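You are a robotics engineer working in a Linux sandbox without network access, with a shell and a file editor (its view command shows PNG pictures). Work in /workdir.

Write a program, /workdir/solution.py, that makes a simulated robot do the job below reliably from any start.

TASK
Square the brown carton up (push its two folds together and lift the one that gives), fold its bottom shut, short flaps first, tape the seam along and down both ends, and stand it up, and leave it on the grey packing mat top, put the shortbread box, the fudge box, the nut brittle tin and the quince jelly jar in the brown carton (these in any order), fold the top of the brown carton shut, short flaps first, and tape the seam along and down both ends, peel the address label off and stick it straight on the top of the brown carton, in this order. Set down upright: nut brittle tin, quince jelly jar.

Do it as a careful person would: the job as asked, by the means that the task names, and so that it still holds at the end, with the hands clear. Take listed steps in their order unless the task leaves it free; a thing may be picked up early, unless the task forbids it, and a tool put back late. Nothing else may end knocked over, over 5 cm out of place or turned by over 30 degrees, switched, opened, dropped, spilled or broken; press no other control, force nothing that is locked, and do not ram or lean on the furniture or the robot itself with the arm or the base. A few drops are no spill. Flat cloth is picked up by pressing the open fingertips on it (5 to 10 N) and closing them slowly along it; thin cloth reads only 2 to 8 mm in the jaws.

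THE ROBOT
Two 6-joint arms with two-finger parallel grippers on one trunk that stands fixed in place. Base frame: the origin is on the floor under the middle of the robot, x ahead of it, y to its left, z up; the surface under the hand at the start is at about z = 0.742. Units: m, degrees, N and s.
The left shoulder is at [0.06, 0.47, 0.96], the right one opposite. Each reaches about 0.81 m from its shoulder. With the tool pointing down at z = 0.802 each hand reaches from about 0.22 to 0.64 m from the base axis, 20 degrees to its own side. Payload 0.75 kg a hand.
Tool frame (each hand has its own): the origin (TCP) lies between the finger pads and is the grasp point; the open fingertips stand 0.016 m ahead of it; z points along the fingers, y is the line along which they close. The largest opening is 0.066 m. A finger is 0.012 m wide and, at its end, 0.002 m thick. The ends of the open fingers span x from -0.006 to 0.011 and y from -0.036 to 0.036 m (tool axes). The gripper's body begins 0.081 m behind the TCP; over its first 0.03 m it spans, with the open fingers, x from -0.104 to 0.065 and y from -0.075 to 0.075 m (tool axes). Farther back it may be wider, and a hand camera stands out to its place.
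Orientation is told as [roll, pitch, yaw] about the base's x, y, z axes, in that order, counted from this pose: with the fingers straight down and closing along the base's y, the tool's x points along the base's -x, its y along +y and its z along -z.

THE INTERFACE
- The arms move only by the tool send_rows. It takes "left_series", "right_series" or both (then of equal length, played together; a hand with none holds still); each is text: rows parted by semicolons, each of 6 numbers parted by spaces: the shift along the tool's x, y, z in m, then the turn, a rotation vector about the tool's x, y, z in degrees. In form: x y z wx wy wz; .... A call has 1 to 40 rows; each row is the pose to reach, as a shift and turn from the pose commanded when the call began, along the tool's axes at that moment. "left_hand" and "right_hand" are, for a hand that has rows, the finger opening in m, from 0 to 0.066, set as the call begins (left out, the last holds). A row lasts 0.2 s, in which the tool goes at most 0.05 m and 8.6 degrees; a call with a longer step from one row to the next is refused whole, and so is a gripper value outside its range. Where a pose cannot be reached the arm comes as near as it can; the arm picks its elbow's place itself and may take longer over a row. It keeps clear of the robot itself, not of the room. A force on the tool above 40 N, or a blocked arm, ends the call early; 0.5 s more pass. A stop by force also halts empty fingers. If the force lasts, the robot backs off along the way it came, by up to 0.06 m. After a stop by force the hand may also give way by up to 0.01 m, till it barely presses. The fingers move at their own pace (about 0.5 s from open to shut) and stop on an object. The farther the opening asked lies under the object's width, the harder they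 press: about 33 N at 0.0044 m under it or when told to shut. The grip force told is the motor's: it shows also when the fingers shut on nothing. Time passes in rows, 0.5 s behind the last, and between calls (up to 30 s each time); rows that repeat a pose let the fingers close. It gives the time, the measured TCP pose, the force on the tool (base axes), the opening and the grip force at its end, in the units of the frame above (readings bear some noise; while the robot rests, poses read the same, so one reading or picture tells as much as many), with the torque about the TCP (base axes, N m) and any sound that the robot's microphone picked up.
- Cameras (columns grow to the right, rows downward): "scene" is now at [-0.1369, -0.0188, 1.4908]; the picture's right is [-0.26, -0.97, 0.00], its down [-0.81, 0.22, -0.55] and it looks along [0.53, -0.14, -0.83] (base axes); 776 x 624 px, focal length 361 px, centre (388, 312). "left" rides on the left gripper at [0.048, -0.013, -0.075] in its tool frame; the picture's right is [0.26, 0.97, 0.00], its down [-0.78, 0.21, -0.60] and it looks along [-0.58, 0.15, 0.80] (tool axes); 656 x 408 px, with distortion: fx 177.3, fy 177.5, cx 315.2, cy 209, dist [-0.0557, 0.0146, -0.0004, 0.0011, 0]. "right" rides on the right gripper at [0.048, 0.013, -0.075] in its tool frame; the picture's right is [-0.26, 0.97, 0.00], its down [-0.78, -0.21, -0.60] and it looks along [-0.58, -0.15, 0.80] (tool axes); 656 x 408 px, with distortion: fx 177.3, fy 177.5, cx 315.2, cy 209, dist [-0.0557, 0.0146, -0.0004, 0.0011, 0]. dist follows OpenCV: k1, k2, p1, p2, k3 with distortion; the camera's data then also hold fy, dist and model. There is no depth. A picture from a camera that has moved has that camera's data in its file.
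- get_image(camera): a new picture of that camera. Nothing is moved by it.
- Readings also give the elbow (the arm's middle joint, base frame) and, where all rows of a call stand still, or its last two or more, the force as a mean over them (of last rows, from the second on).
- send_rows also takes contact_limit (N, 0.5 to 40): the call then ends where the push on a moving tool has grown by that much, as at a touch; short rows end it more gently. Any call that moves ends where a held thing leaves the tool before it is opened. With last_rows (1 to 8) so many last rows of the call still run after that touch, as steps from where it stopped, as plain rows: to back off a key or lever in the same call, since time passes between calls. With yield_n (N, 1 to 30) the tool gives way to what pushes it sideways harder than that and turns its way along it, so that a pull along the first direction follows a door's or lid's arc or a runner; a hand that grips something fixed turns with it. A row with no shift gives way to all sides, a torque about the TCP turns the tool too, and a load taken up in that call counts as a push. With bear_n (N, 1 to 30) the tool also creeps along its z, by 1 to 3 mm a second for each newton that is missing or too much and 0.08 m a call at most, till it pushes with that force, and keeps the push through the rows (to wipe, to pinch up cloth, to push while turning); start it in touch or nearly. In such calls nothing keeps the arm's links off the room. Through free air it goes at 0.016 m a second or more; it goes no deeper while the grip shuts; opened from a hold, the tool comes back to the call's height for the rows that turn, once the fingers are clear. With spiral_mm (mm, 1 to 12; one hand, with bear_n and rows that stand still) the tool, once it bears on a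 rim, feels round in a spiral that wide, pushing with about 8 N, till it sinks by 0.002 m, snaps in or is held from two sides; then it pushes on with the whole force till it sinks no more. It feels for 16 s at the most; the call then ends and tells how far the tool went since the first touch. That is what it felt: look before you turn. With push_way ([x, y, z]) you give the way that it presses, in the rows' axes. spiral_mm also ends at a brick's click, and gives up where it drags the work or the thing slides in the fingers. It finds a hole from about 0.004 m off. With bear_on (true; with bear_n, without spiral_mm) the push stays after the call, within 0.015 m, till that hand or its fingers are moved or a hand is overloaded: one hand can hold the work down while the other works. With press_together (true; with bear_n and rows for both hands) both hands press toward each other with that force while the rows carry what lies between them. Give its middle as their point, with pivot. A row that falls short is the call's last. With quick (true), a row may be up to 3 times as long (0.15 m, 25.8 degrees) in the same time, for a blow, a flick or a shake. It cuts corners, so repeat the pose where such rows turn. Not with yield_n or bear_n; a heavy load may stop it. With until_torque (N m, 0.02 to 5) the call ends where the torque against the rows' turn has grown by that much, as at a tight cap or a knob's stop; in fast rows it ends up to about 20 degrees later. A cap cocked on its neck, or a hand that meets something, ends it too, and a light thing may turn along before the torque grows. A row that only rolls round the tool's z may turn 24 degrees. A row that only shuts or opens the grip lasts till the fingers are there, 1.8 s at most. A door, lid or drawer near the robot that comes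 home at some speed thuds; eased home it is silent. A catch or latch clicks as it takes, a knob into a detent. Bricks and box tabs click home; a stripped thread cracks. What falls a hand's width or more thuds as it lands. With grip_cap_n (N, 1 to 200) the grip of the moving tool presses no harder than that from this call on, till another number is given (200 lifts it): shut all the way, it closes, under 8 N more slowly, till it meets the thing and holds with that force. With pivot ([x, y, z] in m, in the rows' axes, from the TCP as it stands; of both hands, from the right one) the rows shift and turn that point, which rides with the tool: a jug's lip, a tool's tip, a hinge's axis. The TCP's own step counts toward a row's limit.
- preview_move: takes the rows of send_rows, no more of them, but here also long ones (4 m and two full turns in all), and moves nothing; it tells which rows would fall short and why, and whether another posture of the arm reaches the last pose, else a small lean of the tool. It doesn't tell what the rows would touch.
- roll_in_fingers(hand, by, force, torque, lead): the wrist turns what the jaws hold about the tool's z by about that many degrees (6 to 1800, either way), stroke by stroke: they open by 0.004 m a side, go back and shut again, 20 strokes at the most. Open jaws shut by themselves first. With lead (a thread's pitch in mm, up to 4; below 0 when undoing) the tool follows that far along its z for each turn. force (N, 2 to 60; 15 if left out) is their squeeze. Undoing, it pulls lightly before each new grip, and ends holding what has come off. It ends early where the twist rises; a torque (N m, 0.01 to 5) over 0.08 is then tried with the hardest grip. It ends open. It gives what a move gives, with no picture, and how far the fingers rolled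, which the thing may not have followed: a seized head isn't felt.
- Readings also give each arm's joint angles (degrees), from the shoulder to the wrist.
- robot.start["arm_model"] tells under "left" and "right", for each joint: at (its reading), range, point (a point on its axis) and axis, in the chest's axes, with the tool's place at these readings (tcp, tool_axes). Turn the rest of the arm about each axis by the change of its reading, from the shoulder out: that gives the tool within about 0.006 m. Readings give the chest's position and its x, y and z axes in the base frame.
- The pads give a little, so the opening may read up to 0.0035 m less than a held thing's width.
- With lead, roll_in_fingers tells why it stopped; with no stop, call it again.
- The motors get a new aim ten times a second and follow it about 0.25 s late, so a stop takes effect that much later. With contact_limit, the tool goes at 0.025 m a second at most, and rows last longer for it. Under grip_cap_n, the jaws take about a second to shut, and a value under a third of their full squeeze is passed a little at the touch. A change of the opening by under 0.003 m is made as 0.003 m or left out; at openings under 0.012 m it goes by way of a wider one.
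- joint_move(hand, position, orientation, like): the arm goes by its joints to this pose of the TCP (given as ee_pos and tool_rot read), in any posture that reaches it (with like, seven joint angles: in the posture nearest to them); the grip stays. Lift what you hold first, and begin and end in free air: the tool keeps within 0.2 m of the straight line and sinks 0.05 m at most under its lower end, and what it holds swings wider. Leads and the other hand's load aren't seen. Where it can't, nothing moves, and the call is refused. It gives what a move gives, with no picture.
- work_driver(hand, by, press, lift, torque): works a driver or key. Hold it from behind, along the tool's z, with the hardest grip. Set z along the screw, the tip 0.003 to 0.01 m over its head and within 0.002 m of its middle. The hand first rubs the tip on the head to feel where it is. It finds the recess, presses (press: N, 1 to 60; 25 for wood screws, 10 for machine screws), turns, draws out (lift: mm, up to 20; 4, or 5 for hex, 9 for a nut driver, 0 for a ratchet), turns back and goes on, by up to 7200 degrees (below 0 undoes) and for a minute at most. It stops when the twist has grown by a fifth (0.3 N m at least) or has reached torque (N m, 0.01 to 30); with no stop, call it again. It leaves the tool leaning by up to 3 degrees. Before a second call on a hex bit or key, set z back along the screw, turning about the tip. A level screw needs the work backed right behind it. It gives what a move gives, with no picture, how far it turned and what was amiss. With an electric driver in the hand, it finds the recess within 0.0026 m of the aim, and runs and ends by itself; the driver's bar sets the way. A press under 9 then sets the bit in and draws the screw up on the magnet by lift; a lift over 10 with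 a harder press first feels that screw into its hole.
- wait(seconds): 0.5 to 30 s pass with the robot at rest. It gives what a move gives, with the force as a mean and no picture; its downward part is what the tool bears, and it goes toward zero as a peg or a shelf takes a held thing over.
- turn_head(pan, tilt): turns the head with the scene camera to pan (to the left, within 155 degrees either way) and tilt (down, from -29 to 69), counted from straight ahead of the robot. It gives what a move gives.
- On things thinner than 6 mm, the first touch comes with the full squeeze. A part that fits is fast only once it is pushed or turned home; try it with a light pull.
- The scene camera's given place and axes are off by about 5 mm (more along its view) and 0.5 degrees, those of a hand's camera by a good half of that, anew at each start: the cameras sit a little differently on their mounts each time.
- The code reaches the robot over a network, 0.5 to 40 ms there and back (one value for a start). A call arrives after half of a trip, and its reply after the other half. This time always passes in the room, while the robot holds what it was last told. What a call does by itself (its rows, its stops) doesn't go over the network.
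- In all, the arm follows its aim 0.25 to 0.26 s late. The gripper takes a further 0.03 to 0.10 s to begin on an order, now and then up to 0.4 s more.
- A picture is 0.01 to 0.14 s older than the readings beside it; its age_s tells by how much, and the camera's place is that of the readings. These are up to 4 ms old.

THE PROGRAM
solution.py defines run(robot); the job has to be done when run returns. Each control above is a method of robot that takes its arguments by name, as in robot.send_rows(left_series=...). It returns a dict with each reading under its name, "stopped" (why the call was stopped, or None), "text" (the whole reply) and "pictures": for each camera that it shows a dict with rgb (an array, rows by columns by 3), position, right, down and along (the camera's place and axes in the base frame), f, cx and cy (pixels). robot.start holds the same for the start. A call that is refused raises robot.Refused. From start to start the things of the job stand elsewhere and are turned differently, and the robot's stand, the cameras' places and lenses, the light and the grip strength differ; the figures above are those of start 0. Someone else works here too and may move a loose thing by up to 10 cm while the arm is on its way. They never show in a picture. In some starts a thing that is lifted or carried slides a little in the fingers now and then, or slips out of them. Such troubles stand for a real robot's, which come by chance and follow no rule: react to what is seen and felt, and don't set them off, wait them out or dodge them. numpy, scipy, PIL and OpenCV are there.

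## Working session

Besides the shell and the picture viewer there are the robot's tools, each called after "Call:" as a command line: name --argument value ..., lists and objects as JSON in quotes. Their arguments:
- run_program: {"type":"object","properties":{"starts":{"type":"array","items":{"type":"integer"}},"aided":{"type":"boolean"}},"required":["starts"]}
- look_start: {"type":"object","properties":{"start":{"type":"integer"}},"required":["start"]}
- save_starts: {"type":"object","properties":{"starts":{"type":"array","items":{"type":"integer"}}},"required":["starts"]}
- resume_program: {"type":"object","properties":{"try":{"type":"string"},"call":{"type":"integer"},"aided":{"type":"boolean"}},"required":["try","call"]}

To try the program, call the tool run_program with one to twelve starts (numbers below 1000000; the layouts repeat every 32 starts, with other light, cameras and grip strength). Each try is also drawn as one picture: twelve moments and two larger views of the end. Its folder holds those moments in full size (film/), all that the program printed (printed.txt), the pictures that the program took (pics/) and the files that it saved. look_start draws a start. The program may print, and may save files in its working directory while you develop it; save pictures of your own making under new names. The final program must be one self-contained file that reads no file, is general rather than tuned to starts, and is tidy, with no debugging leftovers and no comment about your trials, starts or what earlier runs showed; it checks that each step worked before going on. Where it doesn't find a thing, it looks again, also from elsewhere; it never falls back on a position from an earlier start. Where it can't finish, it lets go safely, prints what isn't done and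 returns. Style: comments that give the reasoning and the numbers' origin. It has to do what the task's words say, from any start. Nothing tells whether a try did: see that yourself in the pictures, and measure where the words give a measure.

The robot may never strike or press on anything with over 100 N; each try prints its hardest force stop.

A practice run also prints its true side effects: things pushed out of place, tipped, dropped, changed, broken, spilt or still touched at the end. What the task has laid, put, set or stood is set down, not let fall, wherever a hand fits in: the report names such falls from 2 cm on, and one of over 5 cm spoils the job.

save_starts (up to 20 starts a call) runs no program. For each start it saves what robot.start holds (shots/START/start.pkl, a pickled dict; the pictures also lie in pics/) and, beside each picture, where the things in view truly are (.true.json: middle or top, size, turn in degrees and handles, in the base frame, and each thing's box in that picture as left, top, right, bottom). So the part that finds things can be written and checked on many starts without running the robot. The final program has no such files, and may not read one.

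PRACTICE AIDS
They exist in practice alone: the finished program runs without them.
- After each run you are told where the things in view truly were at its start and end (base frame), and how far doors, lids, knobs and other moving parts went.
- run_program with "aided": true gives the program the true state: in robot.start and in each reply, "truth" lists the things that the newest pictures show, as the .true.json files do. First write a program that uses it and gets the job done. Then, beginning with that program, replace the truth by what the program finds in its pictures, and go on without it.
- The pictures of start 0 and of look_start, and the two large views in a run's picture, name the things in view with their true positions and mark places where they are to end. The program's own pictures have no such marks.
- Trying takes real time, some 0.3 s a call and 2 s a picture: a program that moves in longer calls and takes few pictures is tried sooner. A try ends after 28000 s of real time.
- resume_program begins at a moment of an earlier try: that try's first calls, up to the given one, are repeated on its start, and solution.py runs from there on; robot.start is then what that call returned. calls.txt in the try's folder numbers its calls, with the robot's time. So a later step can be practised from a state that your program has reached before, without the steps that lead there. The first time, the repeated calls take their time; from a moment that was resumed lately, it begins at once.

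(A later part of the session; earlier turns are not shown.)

```bash
cd /workdir && cat dev/steps.py | sed -n 1,470p
```

```text
# ---------------------------------------------------------------- looking

def see_carton(b, *others):
    """Find the carton, as it is believed to stand or as one of `others`. If need be search wider, then with the head turned.

    Of a true fit about a quarter of the edges show, of a false one an eighth.
    """
    guesses, fits = [b.carton] + [other for other in others if other is not b.carton], []
    wide = {"reach": 0.17, "turns": range(-90, 91, 7), "skews": range(-60, 61, 15)}
    for pan, search in ((None, {}), (None, wide), (-20, wide)):
        view = look(b, pan=pan)
        fits.append(find_carton(view, b.mat, guesses, **search))
        note('carton', b, view, guesses, *fits[-1])
        if fits[-1][1] > 0.19:
            break
    carton, shown = max(fits, key=lambda fit: fit[1])
    if shown < 0.13:
        raise Stuck("the carton is not to be made out")
    b.carton = carton
    return carton


def see_things(b, *names):
    """Find these things on the table, if need be with the head turned. What stays hidden is taken to be where it was last seen."""
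    missing = list(names)
    for pan in (None, 15, -25):
        view = look(b, pan=pan)
        view.hide(vertices(*b.carton.boards()), 0)
        for name in list(missing):
            taken = [thing for thing in b.things.values() if thing.name not in missing]
            thing, score = find_thing(view, b.mat, blank(name), taken, b.things.get(name))
            if name == "tape gun" and b.gun_home and score < 0.8:  # it may have fallen
                thing, score = max((thing, score), find_thing(view, b.mat, OverturnedGun(name), taken), key=lambda found: found[1])
            note('thing', b, view, thing, score)
            if score > 0.5:
                b.things[name] = thing
                missing.remove(name)
        if not missing:
            return


def whereabouts(b, name):
    if name not in b.things:
        see_things(b, name)
    if name not in b.things:
        raise Stuck("the %s is not to be seen" % name)
    return b.things[name]


def recheck(b, hand, thing, least):
    """The thing as the hand close to it sees it: someone may have moved it meanwhile.

    It is there if the share `least` of its edges shows. Chance gives about 0.1, so a poorer match will
    do if it lies just where it was expected, or if the head keeps finding the thing there.
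    """
    view = look(b, hand)
    found, shown = refine_thing(Edges(view), thing, 0.009)
    note('recheck', b, view, found, shown)
    if b.mishaps > 1 or np.linalg.norm(found.foot - thing.foot) < 0.005:
        least = min(least, 0.13)
    if shown < least:
        del b.things[thing.name]
        raise Stuck("the %s is not where it was" % thing.name)
    b.things[thing.name] = found
    return found


# ---------------------------------------------------------------- common moves

def raised(pose, by):
    return pose[0] + by * EZ, pose[1]


def backed(pose, by):
    return pose[0] - by * pose[1][:, 2], pose[1]


def park(b, *hands):
    for hand in hands:
        if np.linalg.norm(b.goal(hand)[0] - PARK[hand][0]) > 0.05:
            b.jump(hand, *PARK[hand], like=solve_joints(hand, *PARK[hand]))


def back_off(b, hand):
    """Back the way the fingers point, then up and toward the hand's own side."""
    pose = b.pose(hand)
    b.take_over([hand])
    for by, step in ((0.01 * EZ, 0.015), (0.1 * EZ + 0.04 * unit(SHOULDER[hand] - pose[0]), 0.035)):
        p, R = backed(pose, 0.04)
        try:
            b.move(hand, (p + by + unit(SHOULDER[hand] - p) * max(0, 1.5 * overreach(hand, p + by, R)), R), step=step)
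        except Stuck as trouble:
            print("While backing off: %s." % trouble)


def withdraw(b):
    """After a step that went wrong: set down what is held, let go, back off and park. The label stays in the hand."""
    b.take_over(HANDS)
    if isinstance(b.holding, Gun) and b.opening("right") > 0.015:
        lay_gun(b)
    carried, b.holding = b.holding, None
    for hand in HANDS[::-1]:
        if np.linalg.norm(b.goal(hand)[0] - PARK[hand][0]) > 0.05:
            if carried and grips(b, hand, carried):
                b.shift(hand, (TABLE + 0.025 - b.goal(hand)[0][2]) * EZ, step=0.01, contact_limit=12)
            if hand == "right" or not b.pinch:
                b.grip(hand, min(0.066, b.opening(hand) + 0.012))
            back_off(b, hand)
    park(b, *HANDS)


def grips(b, hand, thing):
    return abs(b.opening(hand) - thing.size[1] + 0.002) < 0.006 or FAKE


def still_there(b):
    """The arms hide much of the carton, so it is only looked for where it was."""
    view = look(b)
    seen, shown = find_carton(view, b.mat, [b.carton])
    note('carton', b, view, [b.carton], seen, shown)
    return shown > 0.12 and seen.is_near(b.carton, 0.012, 6)


def take_positions(b, plans, expected):
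    """Bring the hands to their routes' starts and see that the carton is still there. Gives the routes side by side.

    If this keeps failing although the look with the arms parked finds it there, that look is trusted.
    """
    for hand, plan in plans.items():
        b.begin(hand, plan)
    if b.mishaps < 3 and not still_there(b):
        raise Stuck("the carton is not where it was")
    b.expected = expected
    return [dict(zip(plans, poses)) for poses in zip(*[plan.route for plan in plans.values()])]


def finish(b):
    """Park, and see whether the carton is as expected or still as before."""
    before, b.carton = b.carton, b.expected
    park(b, *HANDS)
    b.expected = see_carton(b, before)


def turning(start, end, gap=0.0):
    """Poses of the carton from one rest to another, just clear of the mat in between."""
    poses = [end.but(centre=p, R=R) for p, R in between((start.centre, start.R), (end.centre, end.R), 9)]
    return [pose.but(centre=pose.centre + (MAT + gap - pose.lowest()) * EZ) for pose in poses]


# ---------------------------------------------------------------- choosing the carton's place for a step

def supposing(b, carton):
    trial = copy(b)
    trial.carton = carton
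    return trial


def gap_to(thing, cartons):
    points = np.vstack([thing.rim() + share * thing.size[2] * EZ for share in (0.1, 0.55, 1)])
    return min(carton(points).min() for carton in cartons)


def places(b, carton, x, y, yaws):
    """Places on the mat for the carton, the nearest to (x, y) and the first yaw first."""
    grid = [at for at in product(x + np.arange(-0.04, 0.07, 0.02), y + np.arange(-0.15, 0.07, 0.03), yaws)
            if at[0] > b.mat[0] - 0.065 and abs(at[1] - b.mat[1]) < 0.15]
    return [carton.moved(*at) for at in sorted(grid, key=lambda at: np.linalg.norm((at - vec(x, y, yaws[0])) * (1.3, 1, 0.003)))]


def room_at(b, place, planners, things):
    """The least room that the steps have with the carton at this place. On its way it may stay as close to a thing as it is now."""
    for gap, poses in ((0.015, [place]), (0.004, turning(b.carton, place)[1::2])):
        if any(gap_to(thing, poses) < min(gap, gap_to(thing, [b.carton]) - 0.002) for thing in things.values()):
            return -math.inf
    trial = supposing(b, place)
    trial.things = things
    try:
        return min(plan.room for planner in planners for plan in planner(trial).values())
    except NoWay:
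        return -math.inf


def best_place(b, options, *planners, enough=3):
    """The first of these places that leaves the steps room to spare, else the roomiest. Goods in the way are moved."""
    def roomiest(things):
        best = (-math.inf, None)
        for place in options:
            best = max(best, (room_at(b, place, planners, things), place), key=lambda option: option[0])
            if best[0] > enough:
                break
        note('place', b, planners, options, best)
        return best

    room, place = roomiest(b.things)
    if room < enough - 3:
        fixtures = {name: thing for name, thing in b.things.items() if name not in GOODS}
        most, wanted = roomiest(fixtures)

        def harmless(thing):
            return room_at(b, wanted, planners, {**fixtures, thing.name: thing}) > min(most, enough) - 1

        for name in GOODS if most > room + 2 else ():
            if name in b.things and not harmless(b.things[name]):
                move_aside(b, b.things[name], harmless)
                room, place = roomiest(b.things)
    if place is None:
        raise NoWay("there is no place from which to go on with the carton")
    return place


# ---------------------------------------------------------------- putting the carton up

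def plan_drag(b, target):
    """The carton turns only while it slides, 6 degrees in about 30 mm, so it is shuffled to and fro on its way.

    Up to 12 degrees of the hand's turn are lost in the soft wrist and under the fingertips.
    """
    carton, angle = b.carton, wrap(target.yaw - b.carton.yaw)
    angle += np.clip(0.7 * angle, -12, 12)
    way = between((carton.centre, carton.R), (target.centre, rz(angle) @ carton.R), 1 + round(abs(angle) / 7))
    way[:-1] = [(p + 0.015 * (-1) ** leg * EX, R) for leg, (p, R) in enumerate(way[:-1])]

    def drag_the_carton(tilt, near, turned):
        spot = carton.centre + carton.R @ vec(0.01, 0.004, near)
        start = put(spot, aim(heading(spot - SHOULDER["right"]) + turned - angle / 2, tilt), fingertip())
        poses = [start] + [placed(frame, relative((carton.centre, carton.R), start)) for frame in way]
        return [raised(start, 0.12), raised(start, 0.012), start, *[pushing(pose, -9 * EZ) for pose in poses], raised(poses[-1], 0.01), raised(poses[-1], 0.1)]
    return {"right": b.choose("right", drag_the_carton, product((15, 28, 40), (0, 0.04), (0, 20, -20)))}


def drag_flat(b, target):
    """Slide the flat carton under the open right hand's fingertips: they hold better on it than it does on the mat."""
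    route = take_positions(b, plan_drag(b, target), target)
    b.move_both(route[1:2], {"right": 0.066})
    b.settle("right")
    b.move_both(route[2:-2], step=0.008, swing=2.5); show(b, 'dragged')
    b.move_both(route[-2:])
    finish(b)


def feel_mat(b, hand, point, R, tip):
    """The height at which this fingertip reads when it is on the mat beside `point`."""
    b.move(hand, put((*point[:2], MAT + 0.015), R, tip))
    b.move(hand, put((*point[:2], MAT), R, tip), step=0.005)
    if not b.press(hand, -EZ, 0.03):
        raise Stuck("the %s hand does not find the mat" % hand)
    return b.where(hand, tip)[2]


def ledge_of(carton):
    """A long flap is 4 mm longer than the short one that lies on it, which leaves a ledge."""
    return carton.corner(0) + carton.R @ vec(0.11, 0, HINGE[0] + FLAP)


def under_fold(carton, angle, turned, lowest, floor=MAT, out=0.0):
    """The right hand's lower finger under the right fold, with the short wall there raised by `angle`.

    Card hardly slides on a steep finger, so the fold keeps its place near the tip until the wall lies against the finger.
    """
    along, near = carton.R[:, 0], carton.R[:, 2]
    swing, tilt = turned + min(angle, 60) / 3, np.interp(angle, (0, 40), (lowest, 75))
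    slope = max(angle, math.degrees(math.atan2(cos(tilt), sin(tilt) * sin(swing))))
    overlap = np.interp(angle, (0, 35, 65), (0.013, 0.016, 0.025))
    point = carton.corner(1) + 0.03 * near + along * (SHORT * cos(angle) - overlap * cos(slope) + BOARD * sin(angle) + out)
    point[2] = floor + max(0.0015, SHORT * sin(angle) - overlap * sin(slope) + BOARD * max(0, -cos(angle)))
    R = edgewise(heading(-near) + swing, tilt, 1)
    return put(point, R, lower_tip(R, 0.06))


def opened(carton, skew=90.0):
    """The lying carton with its walls raised."""
    return carton.but(skew=skew, centre=carton.corner(0) + carton.R @ (LONG * EX + SHORT * flat(skew)) / 2)


def plan_lifting(b, carton):
    def lift_the_fold(lowest, turned):
        start = under_fold(carton, 0, turned, lowest, out=0.03)
        return [raised(start, 0.12), start] + [under_fold(carton, angle, turned, lowest) for angle in range(5, 136, 10)]

    plan = b.choose("right", lift_the_fold, product((58, 52, 45), (62, 55, 48)), enough=7)
    # The fingertip starts on the table, which ends 0.19 before the mat's middle.
    p, R = plan.route[1]
    return plan._replace(room=min(plan.room, 500 * ((p + R @ lower_tip(R, 0.06))[0] - b.mat[0] + 0.185)))


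def widest(b, carton, gap, nudge=0):
    """How far the walls can go over before they come within `gap` of a thing, or to their stop at 135 degrees.

    Against the loose goods they may go `nudge` degrees more.
    """
    return next((angle for angle in range(135, 114, -3)
                 if all(gap_to(thing, [opened(carton, angle - nudge * (name in GOODS))]) > gap for name, thing in b.things.items())), 114)


def plan_opening(b):
    carton, near = b.carton, b.carton.R[:, 2]

    def rising_flaps(points):
        return outside((points - ledge_of(carton)) @ near + 0.013, points[:, 2] - MAT - SHORT - 0.01)

    def pin_the_ledge(turned, tilt):
        R = edgewise(heading(-near) + turned, tilt, -1)
        return [put(ledge_of(carton) + near * out + z * EZ, R, lower_tip(R, 0))
                for out, z in ((0.05, 0.16), (0.045, 0.04), (0.02, -0.002), (-0.015, -0.002))]

    # Finding the ledge pushes the carton 14 mm away, and it may turn either way.
    pushed = [carton.moved(*(carton.centre - 0.014 * near + along * carton.R[:, 0])[:2], carton.yaw + turned) for along, turned in ((0.01, -6), (-0.002, 4))]
    lifting = min((plan_lifting(b, pose) for pose in pushed), key=lambda plan: plan.room)
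    return {"right": lifting._replace(room=min(lifting.room, *[(widest(b, pose, 0.005) - 124) / 2 for pose in pushed])),
            "left": b.choose("left", pin_the_ledge, product((0, -10, -20, -28), (48, 45)), [rising_flaps], enough=7)}


def pin_lower_layer(b, plan):
    """The left fingertips come to press on the lower long flap: with 15 N, as it slips away under 10."""
    R = take_positions(b, {"left": plan}, opened(b.carton))[0]["left"][1]
    carton, tip = b.carton, lower_tip(R, 0)
    b.grip("left", 0.0)
    mat = feel_mat(b, "left", ledge_of(carton) + 0.02 * carton.R[:, 2], R, tip)
    # The fingertip glides in between the two layers' heights, so that the upper layer stops it over the ledge.
    height = 0.0075
    for _ in range(4):
        ledge, near = ledge_of(carton), carton.R[:, 2]
        b.move("left", put((*(ledge + 0.03 * near)[:2], mat + height), R, tip), step=0.01)
        b.glide("left", -0.042 * near)
        b.move("left", pushing(put((*(ledge - 0.015 * near)[:2], mat), R, tip), -15 * EZ, tip), step=0.005)
        level = b.where("left", tip)[2] - mat
        log('mat', mat, 'ledge', level); show(b, 'pin')
        if FAKE or 0.001 < level < 0.006:
            return
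        height += 0.002 if level < 0.001 else -0.002
        b.move("left", put((*(ledge - 0.012 * near)[:2], mat + 0.025), R, tip))
        b.shift("left", 0.04 * near)
        carton = see_carton(b)
    raise Stuck("the left fingertip does not come to rest on the ledge")


def raise_walls(b, least):
    """The right hand lifts the right fold and pushes it over toward the left one.

    The creases spring back by 45 degrees, so the walls go that far past square, and to `least` if they go at all.
    """
    carton = see_carton(b)
    plan = plan_lifting(b, carton)
    last = widest(b, carton, 0.003, 6)
    if last < least:
        raise NoWay("the walls have no room to go over")
    p, R = plan.route[1]
    b.begin("right", plan)
    b.grip("right", 0.06)
    floor = feel_mat(b, "right", p + R @ lower_tip(R, 0.06), R, lower_tip(R, 0.06))

    def lift(angles, step, out=0.0):
        b.move("right", *[under_fold(carton, angle, *plan.option[::-1], floor, out) for angle in angles], step=step)

    lift([0], 0.005, 0.03)
    lift([0], 0.005); show(b, 'under %.4f' % floor)
    lift([5, 10], 0.005); show(b, 'th10')
    lift([20, 30, 40], 0.006); show(b, 'th40')
    b.expected = b.carton = opened(carton, max(40, carton.skew))
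    if see_carton(b, carton).is_near(b.expected, 0.025, 10):
        carton = b.carton
        lift(range(50, 111, 10), 0.012); show(b, 'th110')
        for angle in range(114, last + 1, 3):
            lift([angle], 0.012)
            if np.linalg.norm(b.force("right")) > 24:  # short of the stop it takes 6 to 8 N, and friction shows as up to 15
                break
        b.wait(3); show(b, 'held %d of %d' % (angle, last))
        lift(range(110, 59, -10), 0.02); show(b, 'back')
        b.expected = b.carton = opened(carton, angle - 45)
    else:
        lift(range(30, -1, -10), 0.02); show(b, 'back')
        b.expected = opened(carton, 10)
    b.move("right", backed(b.goal("right"), 0.05), raised(backed(b.goal("right"), 0.05), 0.12))


def unpin(b):
    """The fingertip may have bitten into the card and would take the carton along, so each of its corners is levered out."""
    R = b.goal("left")[1]
    tip = lower_tip(R, 0)
    point = vec(*b.where("left", tip)[:2], (b.goal("left")[0] + R @ tip)[2])
    b.move("left", *[pushing(put(point, R @ rz(roll), tip), -5 * EZ, tip) for roll in (0, 35, -35, 0)], put(point + 0.016 * EZ, R, tip), step=0.005)


def open_flat(b, least):
    """The left hand holds the lower layer down while the right one raises the walls."""
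    pin = plan_opening(b)["left"]
    pin_lower_layer(b, pin)
    try:
        raise_walls(b, least)
    except NoWay as trouble:
        print("The carton has to lie elsewhere: %s." % trouble); log('ELSEWHERE', trouble)
        b.expected = b.carton
    unpin(b); show(b, 'unpinned')
    b.move("left", *pin.route[1::-1])
    finish(b)


def flap_grip(carton, i, swing, side, offset, bend=0.0):
    """Jaws on flap i, bent outward by `bend`; the fingers cross its edge `swing` off square."""
    hinge, way, normal = carton.flap(i, carton.flaps[i] - bend)
    edge = carton.wall(i)[1]
    return hinge + way * (FLAP - 0.02) + edge * offset, tool(edge * sin(swing) - way * cos(swing), normal, edge * side)


def plan_carry(b, target, flaps, hands=("right", "left")):
    """One hand pinches one of these flaps and brings the carton to `target`.

    It slides only on a shut end: open flaps would fold under it.
    """
    carton = b.carton
    lift = 0 if carton.upright and carton.flaps[4] > 45 else 0.008
    way = turning(carton, target, lift)

    def carry_the_carton(i, swing, side, bend):
        # A flap springs back from 20 degrees outward, which spares the wrist; the carton's weight bends it by 5.
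        offset = 0.3 * (carton.centre - carton.wall(i)[0]) @ carton.wall(i)[1] * 2
        start, end = (flap_grip(pose, i, swing, side, offset, angle) for pose, angle in ((carton, bend), (target, 0 if lift else bend)))
        astride, free = (flap_grip(pose, i, swing, side, offset)[0] for pose in (carton, target))
        return ([raised(backed((astride, start[1]), 0.06), 0.04), backed((astride, start[1]), 0.05), (astride, start[1]), start]
                + [flap_grip(pose, i, swing, side, offset, max(5, bend - 5 * k) if lift else bend) for k, pose in enumerate(way)]
                + [end, (free, end[1]), backed((free, end[1]), 0.07)])

    options = [(i, swing, side, bend) for swing, bend, side, i in product((0, 15, -15, 25, -25), (0, 20), (1, -1), flaps)
               if carton(outline(*flap_grip(carton, i, swing, side, 0, bend))).min() > 0.008]
    for hand in hands:
        try:
            return {hand: b.choose(hand, carry_the_carton, options, least=-3 if lift else 4)}
        except NoWay:
            if hand == hands[-1]:
                raise


def carry(b, target, plans):
    (hand,) = plans
    route = take_positions(b, plans, target)
    b.move_both(route[1:3], {hand: 0.05}); show(b, 'astride')
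    b.move_both(route[3:4] * 3, {hand: 0.0}, step=0.01); show(b, 'grip')
    if b.opening(hand) < 0.001 and not FAKE:
        raise Stuck("the %s hand missed the flap" % hand)
    b.move_both(route[4:-3], step=0.02, swing=4); show(b, 'over')
    b.move_both(route[-3:-2], step=0.005); show(b, 'down')
    b.move_both(route[-2:-1] * 3, {hand: 0.04}, step=0.01)
    b.move_both(route[-1:])
    finish(b)


def slide(b, target, flaps=range(4)):
    """Bring the standing carton to a place by a pinched flap, in stages where the wrist cannot do it in one."""
    flaps = (0, 2) if b.mishaps % 2 else flaps
    for near_enough in [(0.005, 2)] + [(0.012, 5)] * 4:
        if b.carton.is_near(target, *near_enough):
            return
        for stage in turning(b.carton, b.carton.moved(*target.centre[:2], target.yaw))[::-3]:
            try:
                plans = plan_carry(b, stage, flaps)
                break
            except NoWay:
                continue
        else:
            return
        carry(b, stage, plans)


# ---------------------------------------------------------------- folding an end shut

def on_flap(carton, i, angle, R, out=0.0):
    """The fingertips on flap i at this angle, pushing unless they stay `out`; they slide toward the hinge so as not to go deep."""
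    hinge, way, normal = carton.flap(i, angle)
```

```bash
cd /workdir && cat lg; for s in 99; do echo == $s; cat runs/086_start$s/log.txt | cut -c1-220 | head -70; ls runs/086_start$s/views | head -50; done
```

```text
#!/bin/bash
# ./lg start [from-pattern] [lines] [cols]: the newest run's log of a start
cd /workdir; r=$(ls -d runs/*_start$1 | tail -1); echo "== $r"; sed -n "/${2:-.}/,\$p" $r/log.txt | head -${3:-60} | sed -E 's/([^0-9])0\./\1./g; s/\[ +/[/g; s/ +\]/]/g; s/ +/ /g' | cut -c1-${4:-190}
== 99
mat [ 0.4579 -0.1098 -0.1327] scene [-0.0019 -0.001  -0.0096 -0.1817 -0.1863 -0.1197] kept 14 of 14 
left [ 1.107  0.903 -0.436 -3.712  0.347 -0.325  0.    -0.001  0.001  0.001 -0.001 -0.003 -0.178  0.067  0.115] 
right [-1.177  0.026  0.136  3.259  0.882 -0.902  0.001  0.001  0.003  0.004  0.003  0.001  0.222  0.028 -0.084]
#49 SEE c[459 -110 748] yaw-90 zt90 sk2 f[0 0 0 0 0 0 0 0] shown 0.24 err[2 -1 0 -0 0] f[0 0 0 0]
#50 thing nut brittle tin [422 127 0] score 1.09 err[0 -0 0]
#50 thing quince jelly jar [478 274 0] score 0.64 err[1 -0 0]
#50 thing fudge box [314 157 25] score 0.95 err[0 1 -0]
#50 thing shortbread box [375 251 -3] score 0.77 err[2 1 -1]
#50 thing label feeder [605 200 -1] score 0.92 err[1 -0 -1]
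#50 thing tape gun [508 -399 6] score 0.87 err[-5 2 1]
=== MARK 1 make room call 51 t 69 real 128
=== MARK 2 square the carton up call 52 t 70 real 129
r lift_the_fold room 11 [58, 48] [10 3 144 125 33 122] 
r lift_the_fold room 6 [45, 48] [9 9 126 -106 -30 -14] 
l pin_the_ledge room -7 [-28, 45] [78 25 94 -54 42 -4] <- obst0 pt[-0.02 -0.08 -0.11] at 3/6
PLACE room 5 nr 51 c[520 -130 748] yaw-104 zt90 sk2 f[0 0 0 0 0 0 0 0]
r drag_the_carton room 23 [15, 0, 0] [40 29 82 4 54 -15] 
#54 SEE c[459 -110 748] yaw-90 zt90 sk2 f[0 0 0 0 0 0 0 0] shown 0.24 err[1 0 0 -0 0] f[0 0 0 0]
#57 dragged c[513 -115 748] yaw-109 zt90 sk2 f[0 0 0 0 0 0 0 0] | r e[-6 13 6] F[5 8 4] w66
#60 SEE c[512 -125 748] yaw-110 zt90 sk2 f[0 0 0 0 0 0 0 0] shown 0.26 err[0 -11 -0 -1 0] f[-0 0 0 0]
--- sub 2  call 61 t 88 real 163
r lift_the_fold room 17 [58, 62] [17 0 148 -34 -29 -70] 
r lift_the_fold room 7 [58, 62] [8 7 139 115 36 127] 
l pin_the_ledge room 14 [0, 48] [69 26 95 -60 40 -0] 
r carry_the_carton room 20 [2, 15, 1, 20] [74 36 83 -78 71 30] 
r lift_the_fold room 17 [58, 62] [17 0 148 -34 -29 -70] 
r lift_the_fold room 7 [58, 62] [8 7 139 115 36 127] 
l pin_the_ledge room 14 [0, 48] [69 26 95 -60 40 -0] 
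#63 SEE c[512 -124 748] yaw-110 zt90 sk2 f[0 0 0 0 0 0 0 0] shown 0.21 err[0 -1 0 -1 0] f[-0 0 0 0]
1.0 0.2 0.4 0.5 -0.7 0.3 -0.9 -0.2 -0.4 mat 0.738 ledge 0.0026
#81 pin c[528 -134 748] yaw-105 zt90 sk2 f[-0 0 0 0 -0 0 0 0] | l e[-2 -3 3] F[-6 10 19] w0
#82 SEE c[526 -136 748] yaw-106 zt90 sk2 f[0 0 0 0 0 0 0 0] shown 0.24 err[0 -2 -0 -0 0] f[0 0 0 -0]
r lift_the_fold room 8 [58, 55] [9 5 141 126 32 122] 
STOP 91 stopped in row 6 (right hand): the force on the tool passed its limit at 48 N (the readings are from after the
STUCK 91 square the carton up stopped in row 6 (right hand): the force on the tool passed its limit at 48 N (the readings are from after the stop); the commanded pose is now the me
#101 SEE c[646 -226 745] yaw-87 zt90 sk0 f[0 0 0 0 0 0 0 0] shown 0.09 err[241 -633 -241 -47 -5] f[4 0 0 3]
#102 SEE c[663 -52 799] yaw178 zt90 sk46 f[0 0 0 0 0 0 0 0] shown 0.20 err[259 -458 -186 27 -129] f[0 1 0 0]
#103 thing nut brittle tin [422 127 0] score 1.29 err[0 -0 0]
#103 thing quince jelly jar [478 274 0] score 1.05 err[1 -1 0]
#103 thing fudge box [314 157 25] score 1.15 err[0 1 -0]
#103 thing shortbread box [375 251 -3] score 0.94 err[2 1 -1]
#103 thing label feeder [604 200 -1] score 1.08 err[0 -0 -1]
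#103 thing tape gun [508 -399 6] score 1.06 err[-5 2 1]
r lift_the_fold room -180 None None 
PLACE room -inf None
PLACE room -inf None
STUCK 103 square the carton up there is no place from which to go on with the carton
#105 SEE c[663 -52 799] yaw178 zt90 sk46 f[0 0 0 0 0 0 0 0] shown 0.20 err[263 -461 -183 26 -129] f[0 1 0 0]
#106 thing nut brittle tin [422 127 0] score 1.28 err[0 -0 0]
#106 thing quince jelly jar [478 274 0] score 1.05 err[1 -1 0]
#106 thing fudge box [314 157 25] score 1.15 err[0 1 -0]
#106 thing shortbread box [375 251 -3] score 0.94 err[2 1 -1]
#106 thing label feeder [604 200 -1] score 1.08 err[0 -0 -1]
#106 thing tape gun [508 -399 6] score 1.06 err[-5 2 1]
r lift_the_fold room -180 None None 
PLACE room -inf None
PLACE room -inf None
STUCK 106 square the carton up there is no place from which to go on with the carton
#108 SEE c[663 -52 799] yaw178 zt90 sk46 f[0 0 0 0 0 0 0 0] shown 0.20 err[264 -462 -182 25 -129] f[0 1 0 0]
#109 thing nut brittle tin [422 127 0] score 1.28 err[0 -0 0]
#109 thing quince jelly jar [478 274 0] score 1.05 err[1 -1 0]
#109 thing fudge box [314 157 25] score 1.15 err[0 1 -0]
#109 thing shortbread box [375 251 -3] score 0.94 err[2 1 -1]
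#109 thing label feeder [604 200 -1] score 1.07 err[0 -0 -1]
#109 thing tape gun [508 -399 6] score 1.06 err[-5 2 1]
r lift_the_fold room -180 None None 
PLACE room -inf None
PLACE room -inf None
STUCK 109 square the carton up there is no place from which to go on with the carton
GAVE UP
0049_carton.pkl
0050_thing_fud.pkl
0050_thing_lab.pkl
0050_thing_nut.pkl
0050_thing_qui.pkl
0050_thing_sho.pkl
0050_thing_tap.pkl
0054_carton.pkl
0060_carton.pkl
0063_carton.pkl
0082_carton.pkl
0092_stuck_scene.pkl
0101_carton.pkl
0102_carton.pkl
0103_thing_fud.pkl
0103_thing_lab.pkl
0103_thing_nut.pkl
0103_thing_qui.pkl
0103_thing_sho.pkl
0103_thing_tap.pkl
0104_stuck_scene.pkl
0105_carton.pkl
0106_thing_fud.pkl
0106_thing_lab.pkl
0106_thing_nut.pkl
0106_thing_qui.pkl
0106_thing_sho.pkl
0106_thing_tap.pkl
0107_stuck_scene.pkl
0108_carton.pkl
0109_thing_fud.pkl
0109_thing_lab.pkl
0109_thing_nut.pkl
0109_thing_qui.pkl
0109_thing_sho.pkl
0109_thing_tap.pkl
0110_stuck_scene.pkl
```

```bash
cd /workdir && for s in 112; do echo == $s; cat runs/086_start$s/log.txt | cut -c1-220 | head -50; ls runs/086_start$s/views | head -50; done; cat dev/dbg.py
```

```text
== 112
mat [ 0.5103 -0.1608  0.0459] scene [ 0.0001 -0.0002 -0.0024 -0.0661  0.0877  0.1381] kept 14 of 14 
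left [-0.56  -0.057 -0.173  1.454  0.226  0.427 -0.    -0.    -0.001  0.001  0.002  0.003  0.013  0.111  0.052] 
right [-0.263 -0.318  0.494  0.742 -0.738 -1.651  0.     0.     0.     0.001 -0.004  0.002 -0.039  0.147  0.018]
#70 SEE c[451 -201 748] yaw-90 zt90 sk2 f[0 0 0 0 0 0 0 0] shown 0.29 err[2 -0 0 0 0] f[0 0 0 0]
#71 thing nut brittle tin [561 76 0] score 1.10 err[-1 1 0]
#71 thing quince jelly jar [732 -324 0] score 0.60 err[210 -490 0]
#71 thing fudge box [392 72 -3] score 0.89 err[0 -1 0]
#71 thing shortbread box [382 191 97] score 0.79 err[-1 -0 1]
#71 thing label feeder [691 169 352] score 0.87 err[-1 0 0]
#71 thing tape gun [538 -472 1] score 0.90 err[-2 2 1]
=== MARK 1 make room call 72 t 89 real 167
move right quince jelly jar [ 0.7321 -0.3235  0.74  ] [0.4653 0.1192 0.74  ] 12.2939 [55.47414088405666, 45, 0, 0]
#75 recheck quince jelly jar [740 -321 0] score 0.08 err[218 -487 0]
STUCK 75 make room the quince jelly jar is not where it was
#81 SEE c[451 -202 748] yaw-90 zt90 sk2 f[0 0 0 0 0 0 0 0] shown 0.30 err[2 -1 0 0 0] f[0 0 0 0]
#82 thing nut brittle tin [561 76 0] score 1.30 err[-1 1 0]
#82 thing quince jelly jar [732 -324 0] score 0.62 err[210 -490 0]
#82 thing fudge box [393 72 -3] score 1.11 err[1 -1 0]
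#82 thing shortbread box [382 191 97] score 0.98 err[-1 -0 1]
#82 thing label feeder [691 169 352] score 1.08 err[-1 0 0]
#82 thing tape gun [538 -472 1] score 1.10 err[-2 2 1]
move right quince jelly jar [ 0.7325 -0.3235  0.74  ] [0.4853 0.1192 0.74  ] 12.2873 [54.174894118192455, 45, 0, 0]
#85 recheck quince jelly jar [740 -320 0] score 0.08 err[217 -486 0]
STUCK 85 make room the quince jelly jar is not where it was
#91 SEE c[451 -202 748] yaw-90 zt90 sk2 f[0 0 0 0 0 0 0 0] shown 0.30 err[2 -1 0 0 0] f[0 0 0 0]
#92 thing nut brittle tin [561 76 0] score 1.30 err[-1 1 0]
#92 thing quince jelly jar [733 -324 0] score 0.61 err[211 -490 0]
#92 thing fudge box [393 72 -3] score 1.11 err[1 -1 0]
#92 thing shortbread box [382 191 97] score 0.98 err[-1 -0 1]
#92 thing label feeder [691 169 352] score 1.07 err[-1 0 0]
#92 thing tape gun [538 -472 1] score 1.10 err[-2 2 1]
move right quince jelly jar [ 0.7328 -0.3239  0.74  ] [0.4853 0.1192 0.74  ] 12.2501 [54.174894118192455, 45, 0, 0]
#95 recheck quince jelly jar [739 -322 0] score 0.08 err[217 -488 0]
STUCK 95 make room the quince jelly jar is not where it was
#101 SEE c[451 -202 748] yaw-90 zt90 sk2 f[0 0 0 0 0 0 0 0] shown 0.30 err[2 -1 0 0 0] f[0 0 0 0]
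#102 thing nut brittle tin [561 76 0] score 1.31 err[-1 1 0]
#102 thing quince jelly jar [732 -324 0] score 0.61 err[210 -490 0]
#102 thing fudge box [393 72 -3] score 1.10 err[1 -1 0]
#102 thing shortbread box [382 191 97] score 0.97 err[-1 -0 1]
#102 thing label feeder [691 169 352] score 1.06 err[-1 0 0]
#102 thing tape gun [538 -472 1] score 1.10 err[-2 2 1]
move right quince jelly jar [ 0.7321 -0.3235  0.74  ] [0.4853 0.1192 0.74  ] 42.2939 [54.174894118192455, 45, 0, 0]
#105 recheck quince jelly jar [743 -329 0] score 0.06 err[221 -495 0]
STUCK 105 make room the quince jelly jar is not where it was
GAVE UP
0070_carton.pkl
0071_thing_fud.pkl
0071_thing_lab.pkl
0071_thing_nut.pkl
0071_thing_qui.pkl
0071_thing_sho.pkl
0071_thing_tap.pkl
0075_recheck_qui.pkl
0076_stuck_scene.pkl
0081_carton.pkl
0082_thing_fud.pkl
0082_thing_lab.pkl
0082_thing_nut.pkl
0082_thing_qui.pkl
0082_thing_sho.pkl
0082_thing_tap.pkl
0085_recheck_qui.pkl
0086_stuck_scene.pkl
0091_carton.pkl
0092_thing_fud.pkl
0092_thing_lab.pkl
0092_thing_nut.pkl
0092_thing_qui.pkl
0092_thing_sho.pkl
0092_thing_tap.pkl
0095_recheck_qui.pkl
0096_stuck_scene.pkl
0101_carton.pkl
0102_thing_fud.pkl
0102_thing_lab.pkl
0102_thing_nut.pkl
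0102_thing_qui.pkl
0102_thing_sho.pkl
0102_thing_tap.pkl
0105_recheck_qui.pkl
0106_stuck_scene.pkl


import time, pickle, os, glob, json, traceback
np.set_printoptions(precision=4, suppress=True, linewidth=200)
_log = open('log.txt', 'w', buffering=1)
def log(*a): print(*[(np.round(x, 4) if isinstance(x, (np.ndarray, float)) else x) for x in a], file=_log)
def why(hand, poses, obstacles, q):
    poses = [p[:2] for p in poses]
    poses = poses[:1] + [pose for a, b in zip(poses, poses[1:]) for pose in between(a, b, steps_between(a, b, 0.05, 12))]; L = []
    for k, pose in enumerate(poses):
        n = solve_joints(hand, *pose, q)
        m = np.minimum(n - JOINT_LOW, JOINT_HIGH - n); L += [(m.min(), 'q%d' % (m.argmin() + 1), k), (35 - np.abs(n - q).max(), 'step', k), (abs(n[4]) - 4 if n[4] * q[4] > 0 else -2.5, 'singular', k)]; q = n
        for j, o in enumerate((table, *obstacles)):
            d = o(outline(*pose)); L += [(1000 * d.min(), 'obst%d pt%s' % (j, GRIPPER[d.argmin()].round(2)), k), (1000 * (o((pose[0] - pose[1][:, 2] * 0.2)[None])[0] - 0.06), 'wrist obst%d' % j, k)]
    L += [(1000 * finger_room(poses, 0.06, [o]), 'finger ' + o.name, 0) for o in obstacles if isinstance(o, Thing)]
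    v = min(L); return '<- %s at %d/%d' % (v[1], v[2], len(poses))
QUIET = {'transfer'}; TRUTH = {'n': 0}; FAKE = bool(os.environ.get('FAKE')); PLANNING = [0]; OFFSET = [0]; SPY = []; T0 = time.time()
def call_no(): return OFFSET[0] + SPY[0].n
def ints(v): return '[' + ' '.join('%.0f' % (x + 1e-3) for x in np.ravel(v)) + ']'
def brief(c): return 'c%s yaw%.0f zt%.0f sk%.0f f%s' % (ints(1000 * c.centre), c.yaw, math.degrees(math.acos(np.clip(c.R[2, 2], -1, 1))), c.skew, ints(c.flaps))
def off(b): return np.r_[b.mat[:2] - true_mat()[:2], 0]
def keep(kind, b, view, *data):
    os.makedirs('views', exist_ok=True)
    pickle.dump(dict(kind=kind, png=cv2.imencode('.png', np.uint8(view.rgb[:, :, ::-1]))[1], free=np.packbits(view.free > 0), pose=view.pose, focal=view.focal, middle=view.middle,
                     mat=b.mat, off=off(b), data=freeze(data), truth={k: v for k, v in TRUTH.items() if k == 'n' or v['n'] == TRUTH['n']}, carton=freeze(b.carton)),
                open('views/%04d_%s.pkl' % (call_no(), kind), 'wb'))
def true_thing(k):
    x = TRUTH.get({'tape gun': 'red tape gun'}.get(k, k))
    if k == 'label feeder': x = TRUTH.get('address label'); return x and Feeder(k, *(vec(*x['centre']) + .026 * flat(x['yaw'] + 90))[:2], x['yaw'] + 90)
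    if k == 'tape gun': return x and Gun(k, *(vec(*x['centre']) + rz(x['yaw']) @ vec(.0375, .009, 0))[:2], x['yaw'])
    return x and Thing(k, *x['centre'][:2], x['yaw'])
def terr(b, t):
    x = true_thing(t.name); return 'err%s' % ints(np.r_[1000 * (t.foot - x.foot - off(b))[:2], 0 if len(t.yaws()) == 1 else wrap(t.yaw - x.yaw, 180)]) if x else ''
def note(*a):
    k = a[0]
    if k == 'choose':
        if a[2] not in QUIET and not PLANNING[0]: log(a[1][0], a[2], 'room %.0f' % a[3][0], a[3][1] and [x for x in a[3][1] if not isinstance(x, Thing)], None if a[3][2] is None else ints(a[3][2]), why(a[1], a[4](*a[3][1]), a[5], a[3][2]) if a[3][2] is not None and a[3][0] < 3 else '')
    elif k == 'calibration': log('mat', a[2], 'scene', a[3], 'kept', len(a[5]), 'of', len(a[1][3]), *['\n%s %s' % (h, a[4][h].round(3)) for h in HANDS])
    elif k == 'glide': print(a[1][2], end=' ', file=_log)
    elif k == 'jump':
        if a[2] > 1 or a[4] > 0: log('jump', a[1], a[2], '%.3f %.3f' % a[3:])
    elif k in ('shot', 'adjust'): pass
    elif k == 'place': log('PLACE', 'room %.0f' % a[4][0], a[4][1] and 'nr %d %s' % (a[3].index(a[4][1]), brief(a[4][1])))
    elif k == 'carton':
        b, view, guesses, c, shown = a[1:]; t = true_box() if len(TRUTH) > 1 else None; e = ''
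        if t: t = like(t, c); e = 'err%s f%s' % (ints(np.r_[1000 * (c.centre - t.centre - off(b)), turn_between(t.R, c.R) @ t.R[2], c.skew - t.skew]), ints((c.flaps - t.flaps)[:4]))
        log('#%d SEE' % call_no(), brief(c), 'shown %.2f' % shown, e); keep(k, b, view, guesses, c, shown, t)
    elif k in ('thing', 'recheck'):
        b, view, t, score = a[1:]; log('#%d' % call_no(), k, t.name, ints(np.r_[1000 * t.foot[:2], t.yaw]), 'score %.2f' % score, terr(b, t)); keep(k + '_' + t.name[:3], b, view, t, score)
    elif k == 'tape':
        b, view, cam, c, bare = a[1:]; log('#%d TAPE' % call_no(), cam, ''.join('.' if any(np.allclose(p[0], q[0]) for q in bare) else '#' for p in tape_spots(c))); keep('tape_' + cam, b, view, c)
    elif k == 'white': log('#%d white' % call_no(), a[3]); keep(k, a[1], a[2])
    elif k == 'hold':
        b, view, hold, match = a[1:]; HOLD[:] = hold, match, true_hold(b, hold); keep(k, b, view, *HOLD)
    elif k == 'station':
        b, c, hold, st = a[1:]; top, seam = c.lid(); o = []
        for h in HOLD[0], HOLD[2]:
            if h:
                g = placed(b.pose('right'), relative(h, (np.zeros(3), np.eye(3)))); r = g[0] + g[1] @ ROLLER - top
                o += [ints([1000 * r @ seam, 1000 * r @ np.cross(seam, EZ), 1000 * r[2], math.degrees(math.atan2(-g[1][2, 0], -g[1][:, 0] @ seam)), math.degrees(g[1][2, 2])])]
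        log('#%d st' % call_no(), ints(vec(*st) * (1000, 1000, 1, 1, 1)), *o, 'm%.2f' % HOLD[1], 'F' + ints(b.force('right')), ' '.join(HEARD)); HEARD.clear()
    else: log(*a)
HOLD = [None, 0, None]; HEARD = []
def true_hold(b, hold):
    g = TRUTH.get('red tape gun')
    if not g or g['n'] != TRUTH['n']: return None
    prior = placed(b.pose('right'), relative(hold, (np.zeros(3), np.eye(3)))); c, h = vec(*g['centre']) + off(b), vec(*g['handles'][0]) + off(b)
    def res(w):
        R = turn(w) @ prior[1]
        return np.r_[1000 * (R @ vec(0.0938, 0.0169, 0) - (c - h)), wrap(heading(R[:, 0]) - g['yaw']) * math.hypot(*R[:2, 0]), math.degrees(math.acos(np.clip(R[2, 2], -1, 1))) - g['tilt'], 0.05 * w]
    R = turn(least_squares(res, np.zeros(3)).x) @ prior[1]
    return relative((c + R @ vec(0.0375, 0.009, 0), R), b.pose('right'))
class Spy:
    def __init__(s, r): s.r = r; s.start = r.start; s.Refused = r.Refused; s.n = 0; s.note(r.start); SPY.append(s)
    def note(s, rep):
        t = rep.get('truth') or []
        if isinstance(t, dict): t = t['things']
        for x in t: TRUTH[x['name']] = dict(x, n=s.n)
        TRUTH['n'] = s.n
    def __getattr__(s, name):
        def f(**k):
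            rep = getattr(s.r, name)(**k); s.n += 1; s.note(rep)
            if rep.get('stopped'): log('STOP', call_no(), rep['stopped'][:110])
            for l in rep['text'].split('\n'):
                if l.startswith('heard: ') and ('rip' in l or 'snap' in l): HEARD.append(l[7:])
                elif l and l != 'taken' and 'joints allow' not in l and 'stops so far' not in l and not l.startswith(('stopped in', 'time_s', 'left_', 'right_', 'chest', 'head pan')): log('TEXT', call_no(), l[:160])
            return rep
        return f
def snap(b, name, *cams):
    for cam in () if FAKE or b.mat is None else cams: keep(name + '_' + cam, b, look(b, cam))
    if HEARD: log('heard', *HEARD); HEARD.clear()
SIDES = ('front', 'right', 'back', 'left'); LAST = [None]
def true_box(T=None):
    """carton frame: x A->B, y front->back, z toward the BOTTOM end"""
    T = T or TRUTH; n = T['n']; pts = []; skew = LAST[0].skew if LAST[0] else 2.0; flaps = LAST[0].flaps.copy() if LAST[0] else np.zeros(8)
    fresh = {k: x for k, x in T.items() if k != 'n' and x['n'] == n}
    for i, s in enumerate(SIDES):
        x = fresh.get('brown carton %s wall' % s)
        if x: skew = 180 - x['now'] if s == 'back' else x['now']
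    m = Carton((0, 0, 0), np.eye(3), skew)
    for i, s in enumerate(SIDES):
        x = fresh.get('brown carton %s wall' % s if i else 'brown carton')
        if x: pts.append((m.wall(i)[0] + 0.002 * m.wall(i)[2], x['centre']))
        for j, e in ((i, 'bottom'), (i + 4, 'top')):
            x = fresh.get('brown carton %s %s flap' % (s, e))
            if x:
                flaps[j] = x['now']; h, d, _ = m.flap(j, x['now']); pts += [(h, x['pivot']), (h + d * 0.0375, x['centre']), (h + m.wall(i)[1] * (0.1 if j > 3 else -0.1), vec(*x['pivot']) + 0.1 * vec(*x['axis']))]
    if len(pts) < 3: return LAST[0]
    a, c = (np.array(v, float) for v in zip(*pts)); R = Rotation.align_vectors(c - c.mean(0), a - a.mean(0))[0].as_matrix()
    LAST[0] = Carton(c.mean(0) - R @ a.mean(0), R, skew, flaps); return LAST[0]
def flipped(c):
    return Carton(c.centre, c.R @ rx(180), 180 - c.skew, c.flaps[[6, 5, 4, 7, 2, 1, 0, 3]])
def half_turned(c):
    return Carton(c.centre, c.R @ rz(180), c.skew, c.flaps[[2, 3, 0, 1, 6, 7, 4, 5]])
def like(c, prior):
    return max((c, flipped(c), half_turned(c), half_turned(flipped(c))), key=lambda k: np.trace(k.R.T @ prior.R))
def show(b, tag='', thing=None):
    if FAKE: return
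    o = []; c = true_box() if len(TRUTH) > 1 else None
    if c and not thing: o.append(brief(like(c, b.carton)))
    x = TRUTH.get(getattr(thing, 'name', thing))
    if x and x['n'] == TRUTH['n']: o.append('%s y%.0f t%s' % (ints(1000 * vec(*x['centre'])), x['yaw'], x.get('tilt')))
    log('#%d' % call_no(), tag, *o, '|', *['%s e%s F%s w%.0f' % (h[0], ints(b.lag(h) * 1000), ints(b.force(h)), 1000 * b.opening(h)) for h in HANDS if np.linalg.norm(b.goal(h)[0] - PARK[h][0]) > 0.02])
def start_no():
    return int(os.environ.get('FAKE') or os.getcwd().split('start')[-1].split('_')[0])
_static = {}
def static():
    if not _static: _static.update({t['name']: t for f in sorted(glob.glob('/workdir/shots/%d/pics/*.true.json' % (start_no() % 32))) for t in json.load(open(f))['things']})
    return _static
def true_mat(): return vec(*static()['grey packing mat top']['top'])
def freeze(v):
    if isinstance(v, (Carton, Thing, Arm)): return ('@', type(v).__name__, dict(vars(v)))
    if isinstance(v, dict): return {k: freeze(x) for k, x in v.items()}
    if isinstance(v, (list, tuple)): return type(v)(freeze(x) for x in v)
    return v
def thaw(v):
    if isinstance(v, tuple) and len(v) == 3 and isinstance(v[0], str) and v[0] == '@': o = object.__new__(globals()[v[1]]); vars(o).update(v[2]); return o
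    if isinstance(v, dict): return {k: thaw(x) for k, x in v.items()}
    if isinstance(v, (list, tuple)): return type(v)(thaw(x) for x in v)
    return v
```

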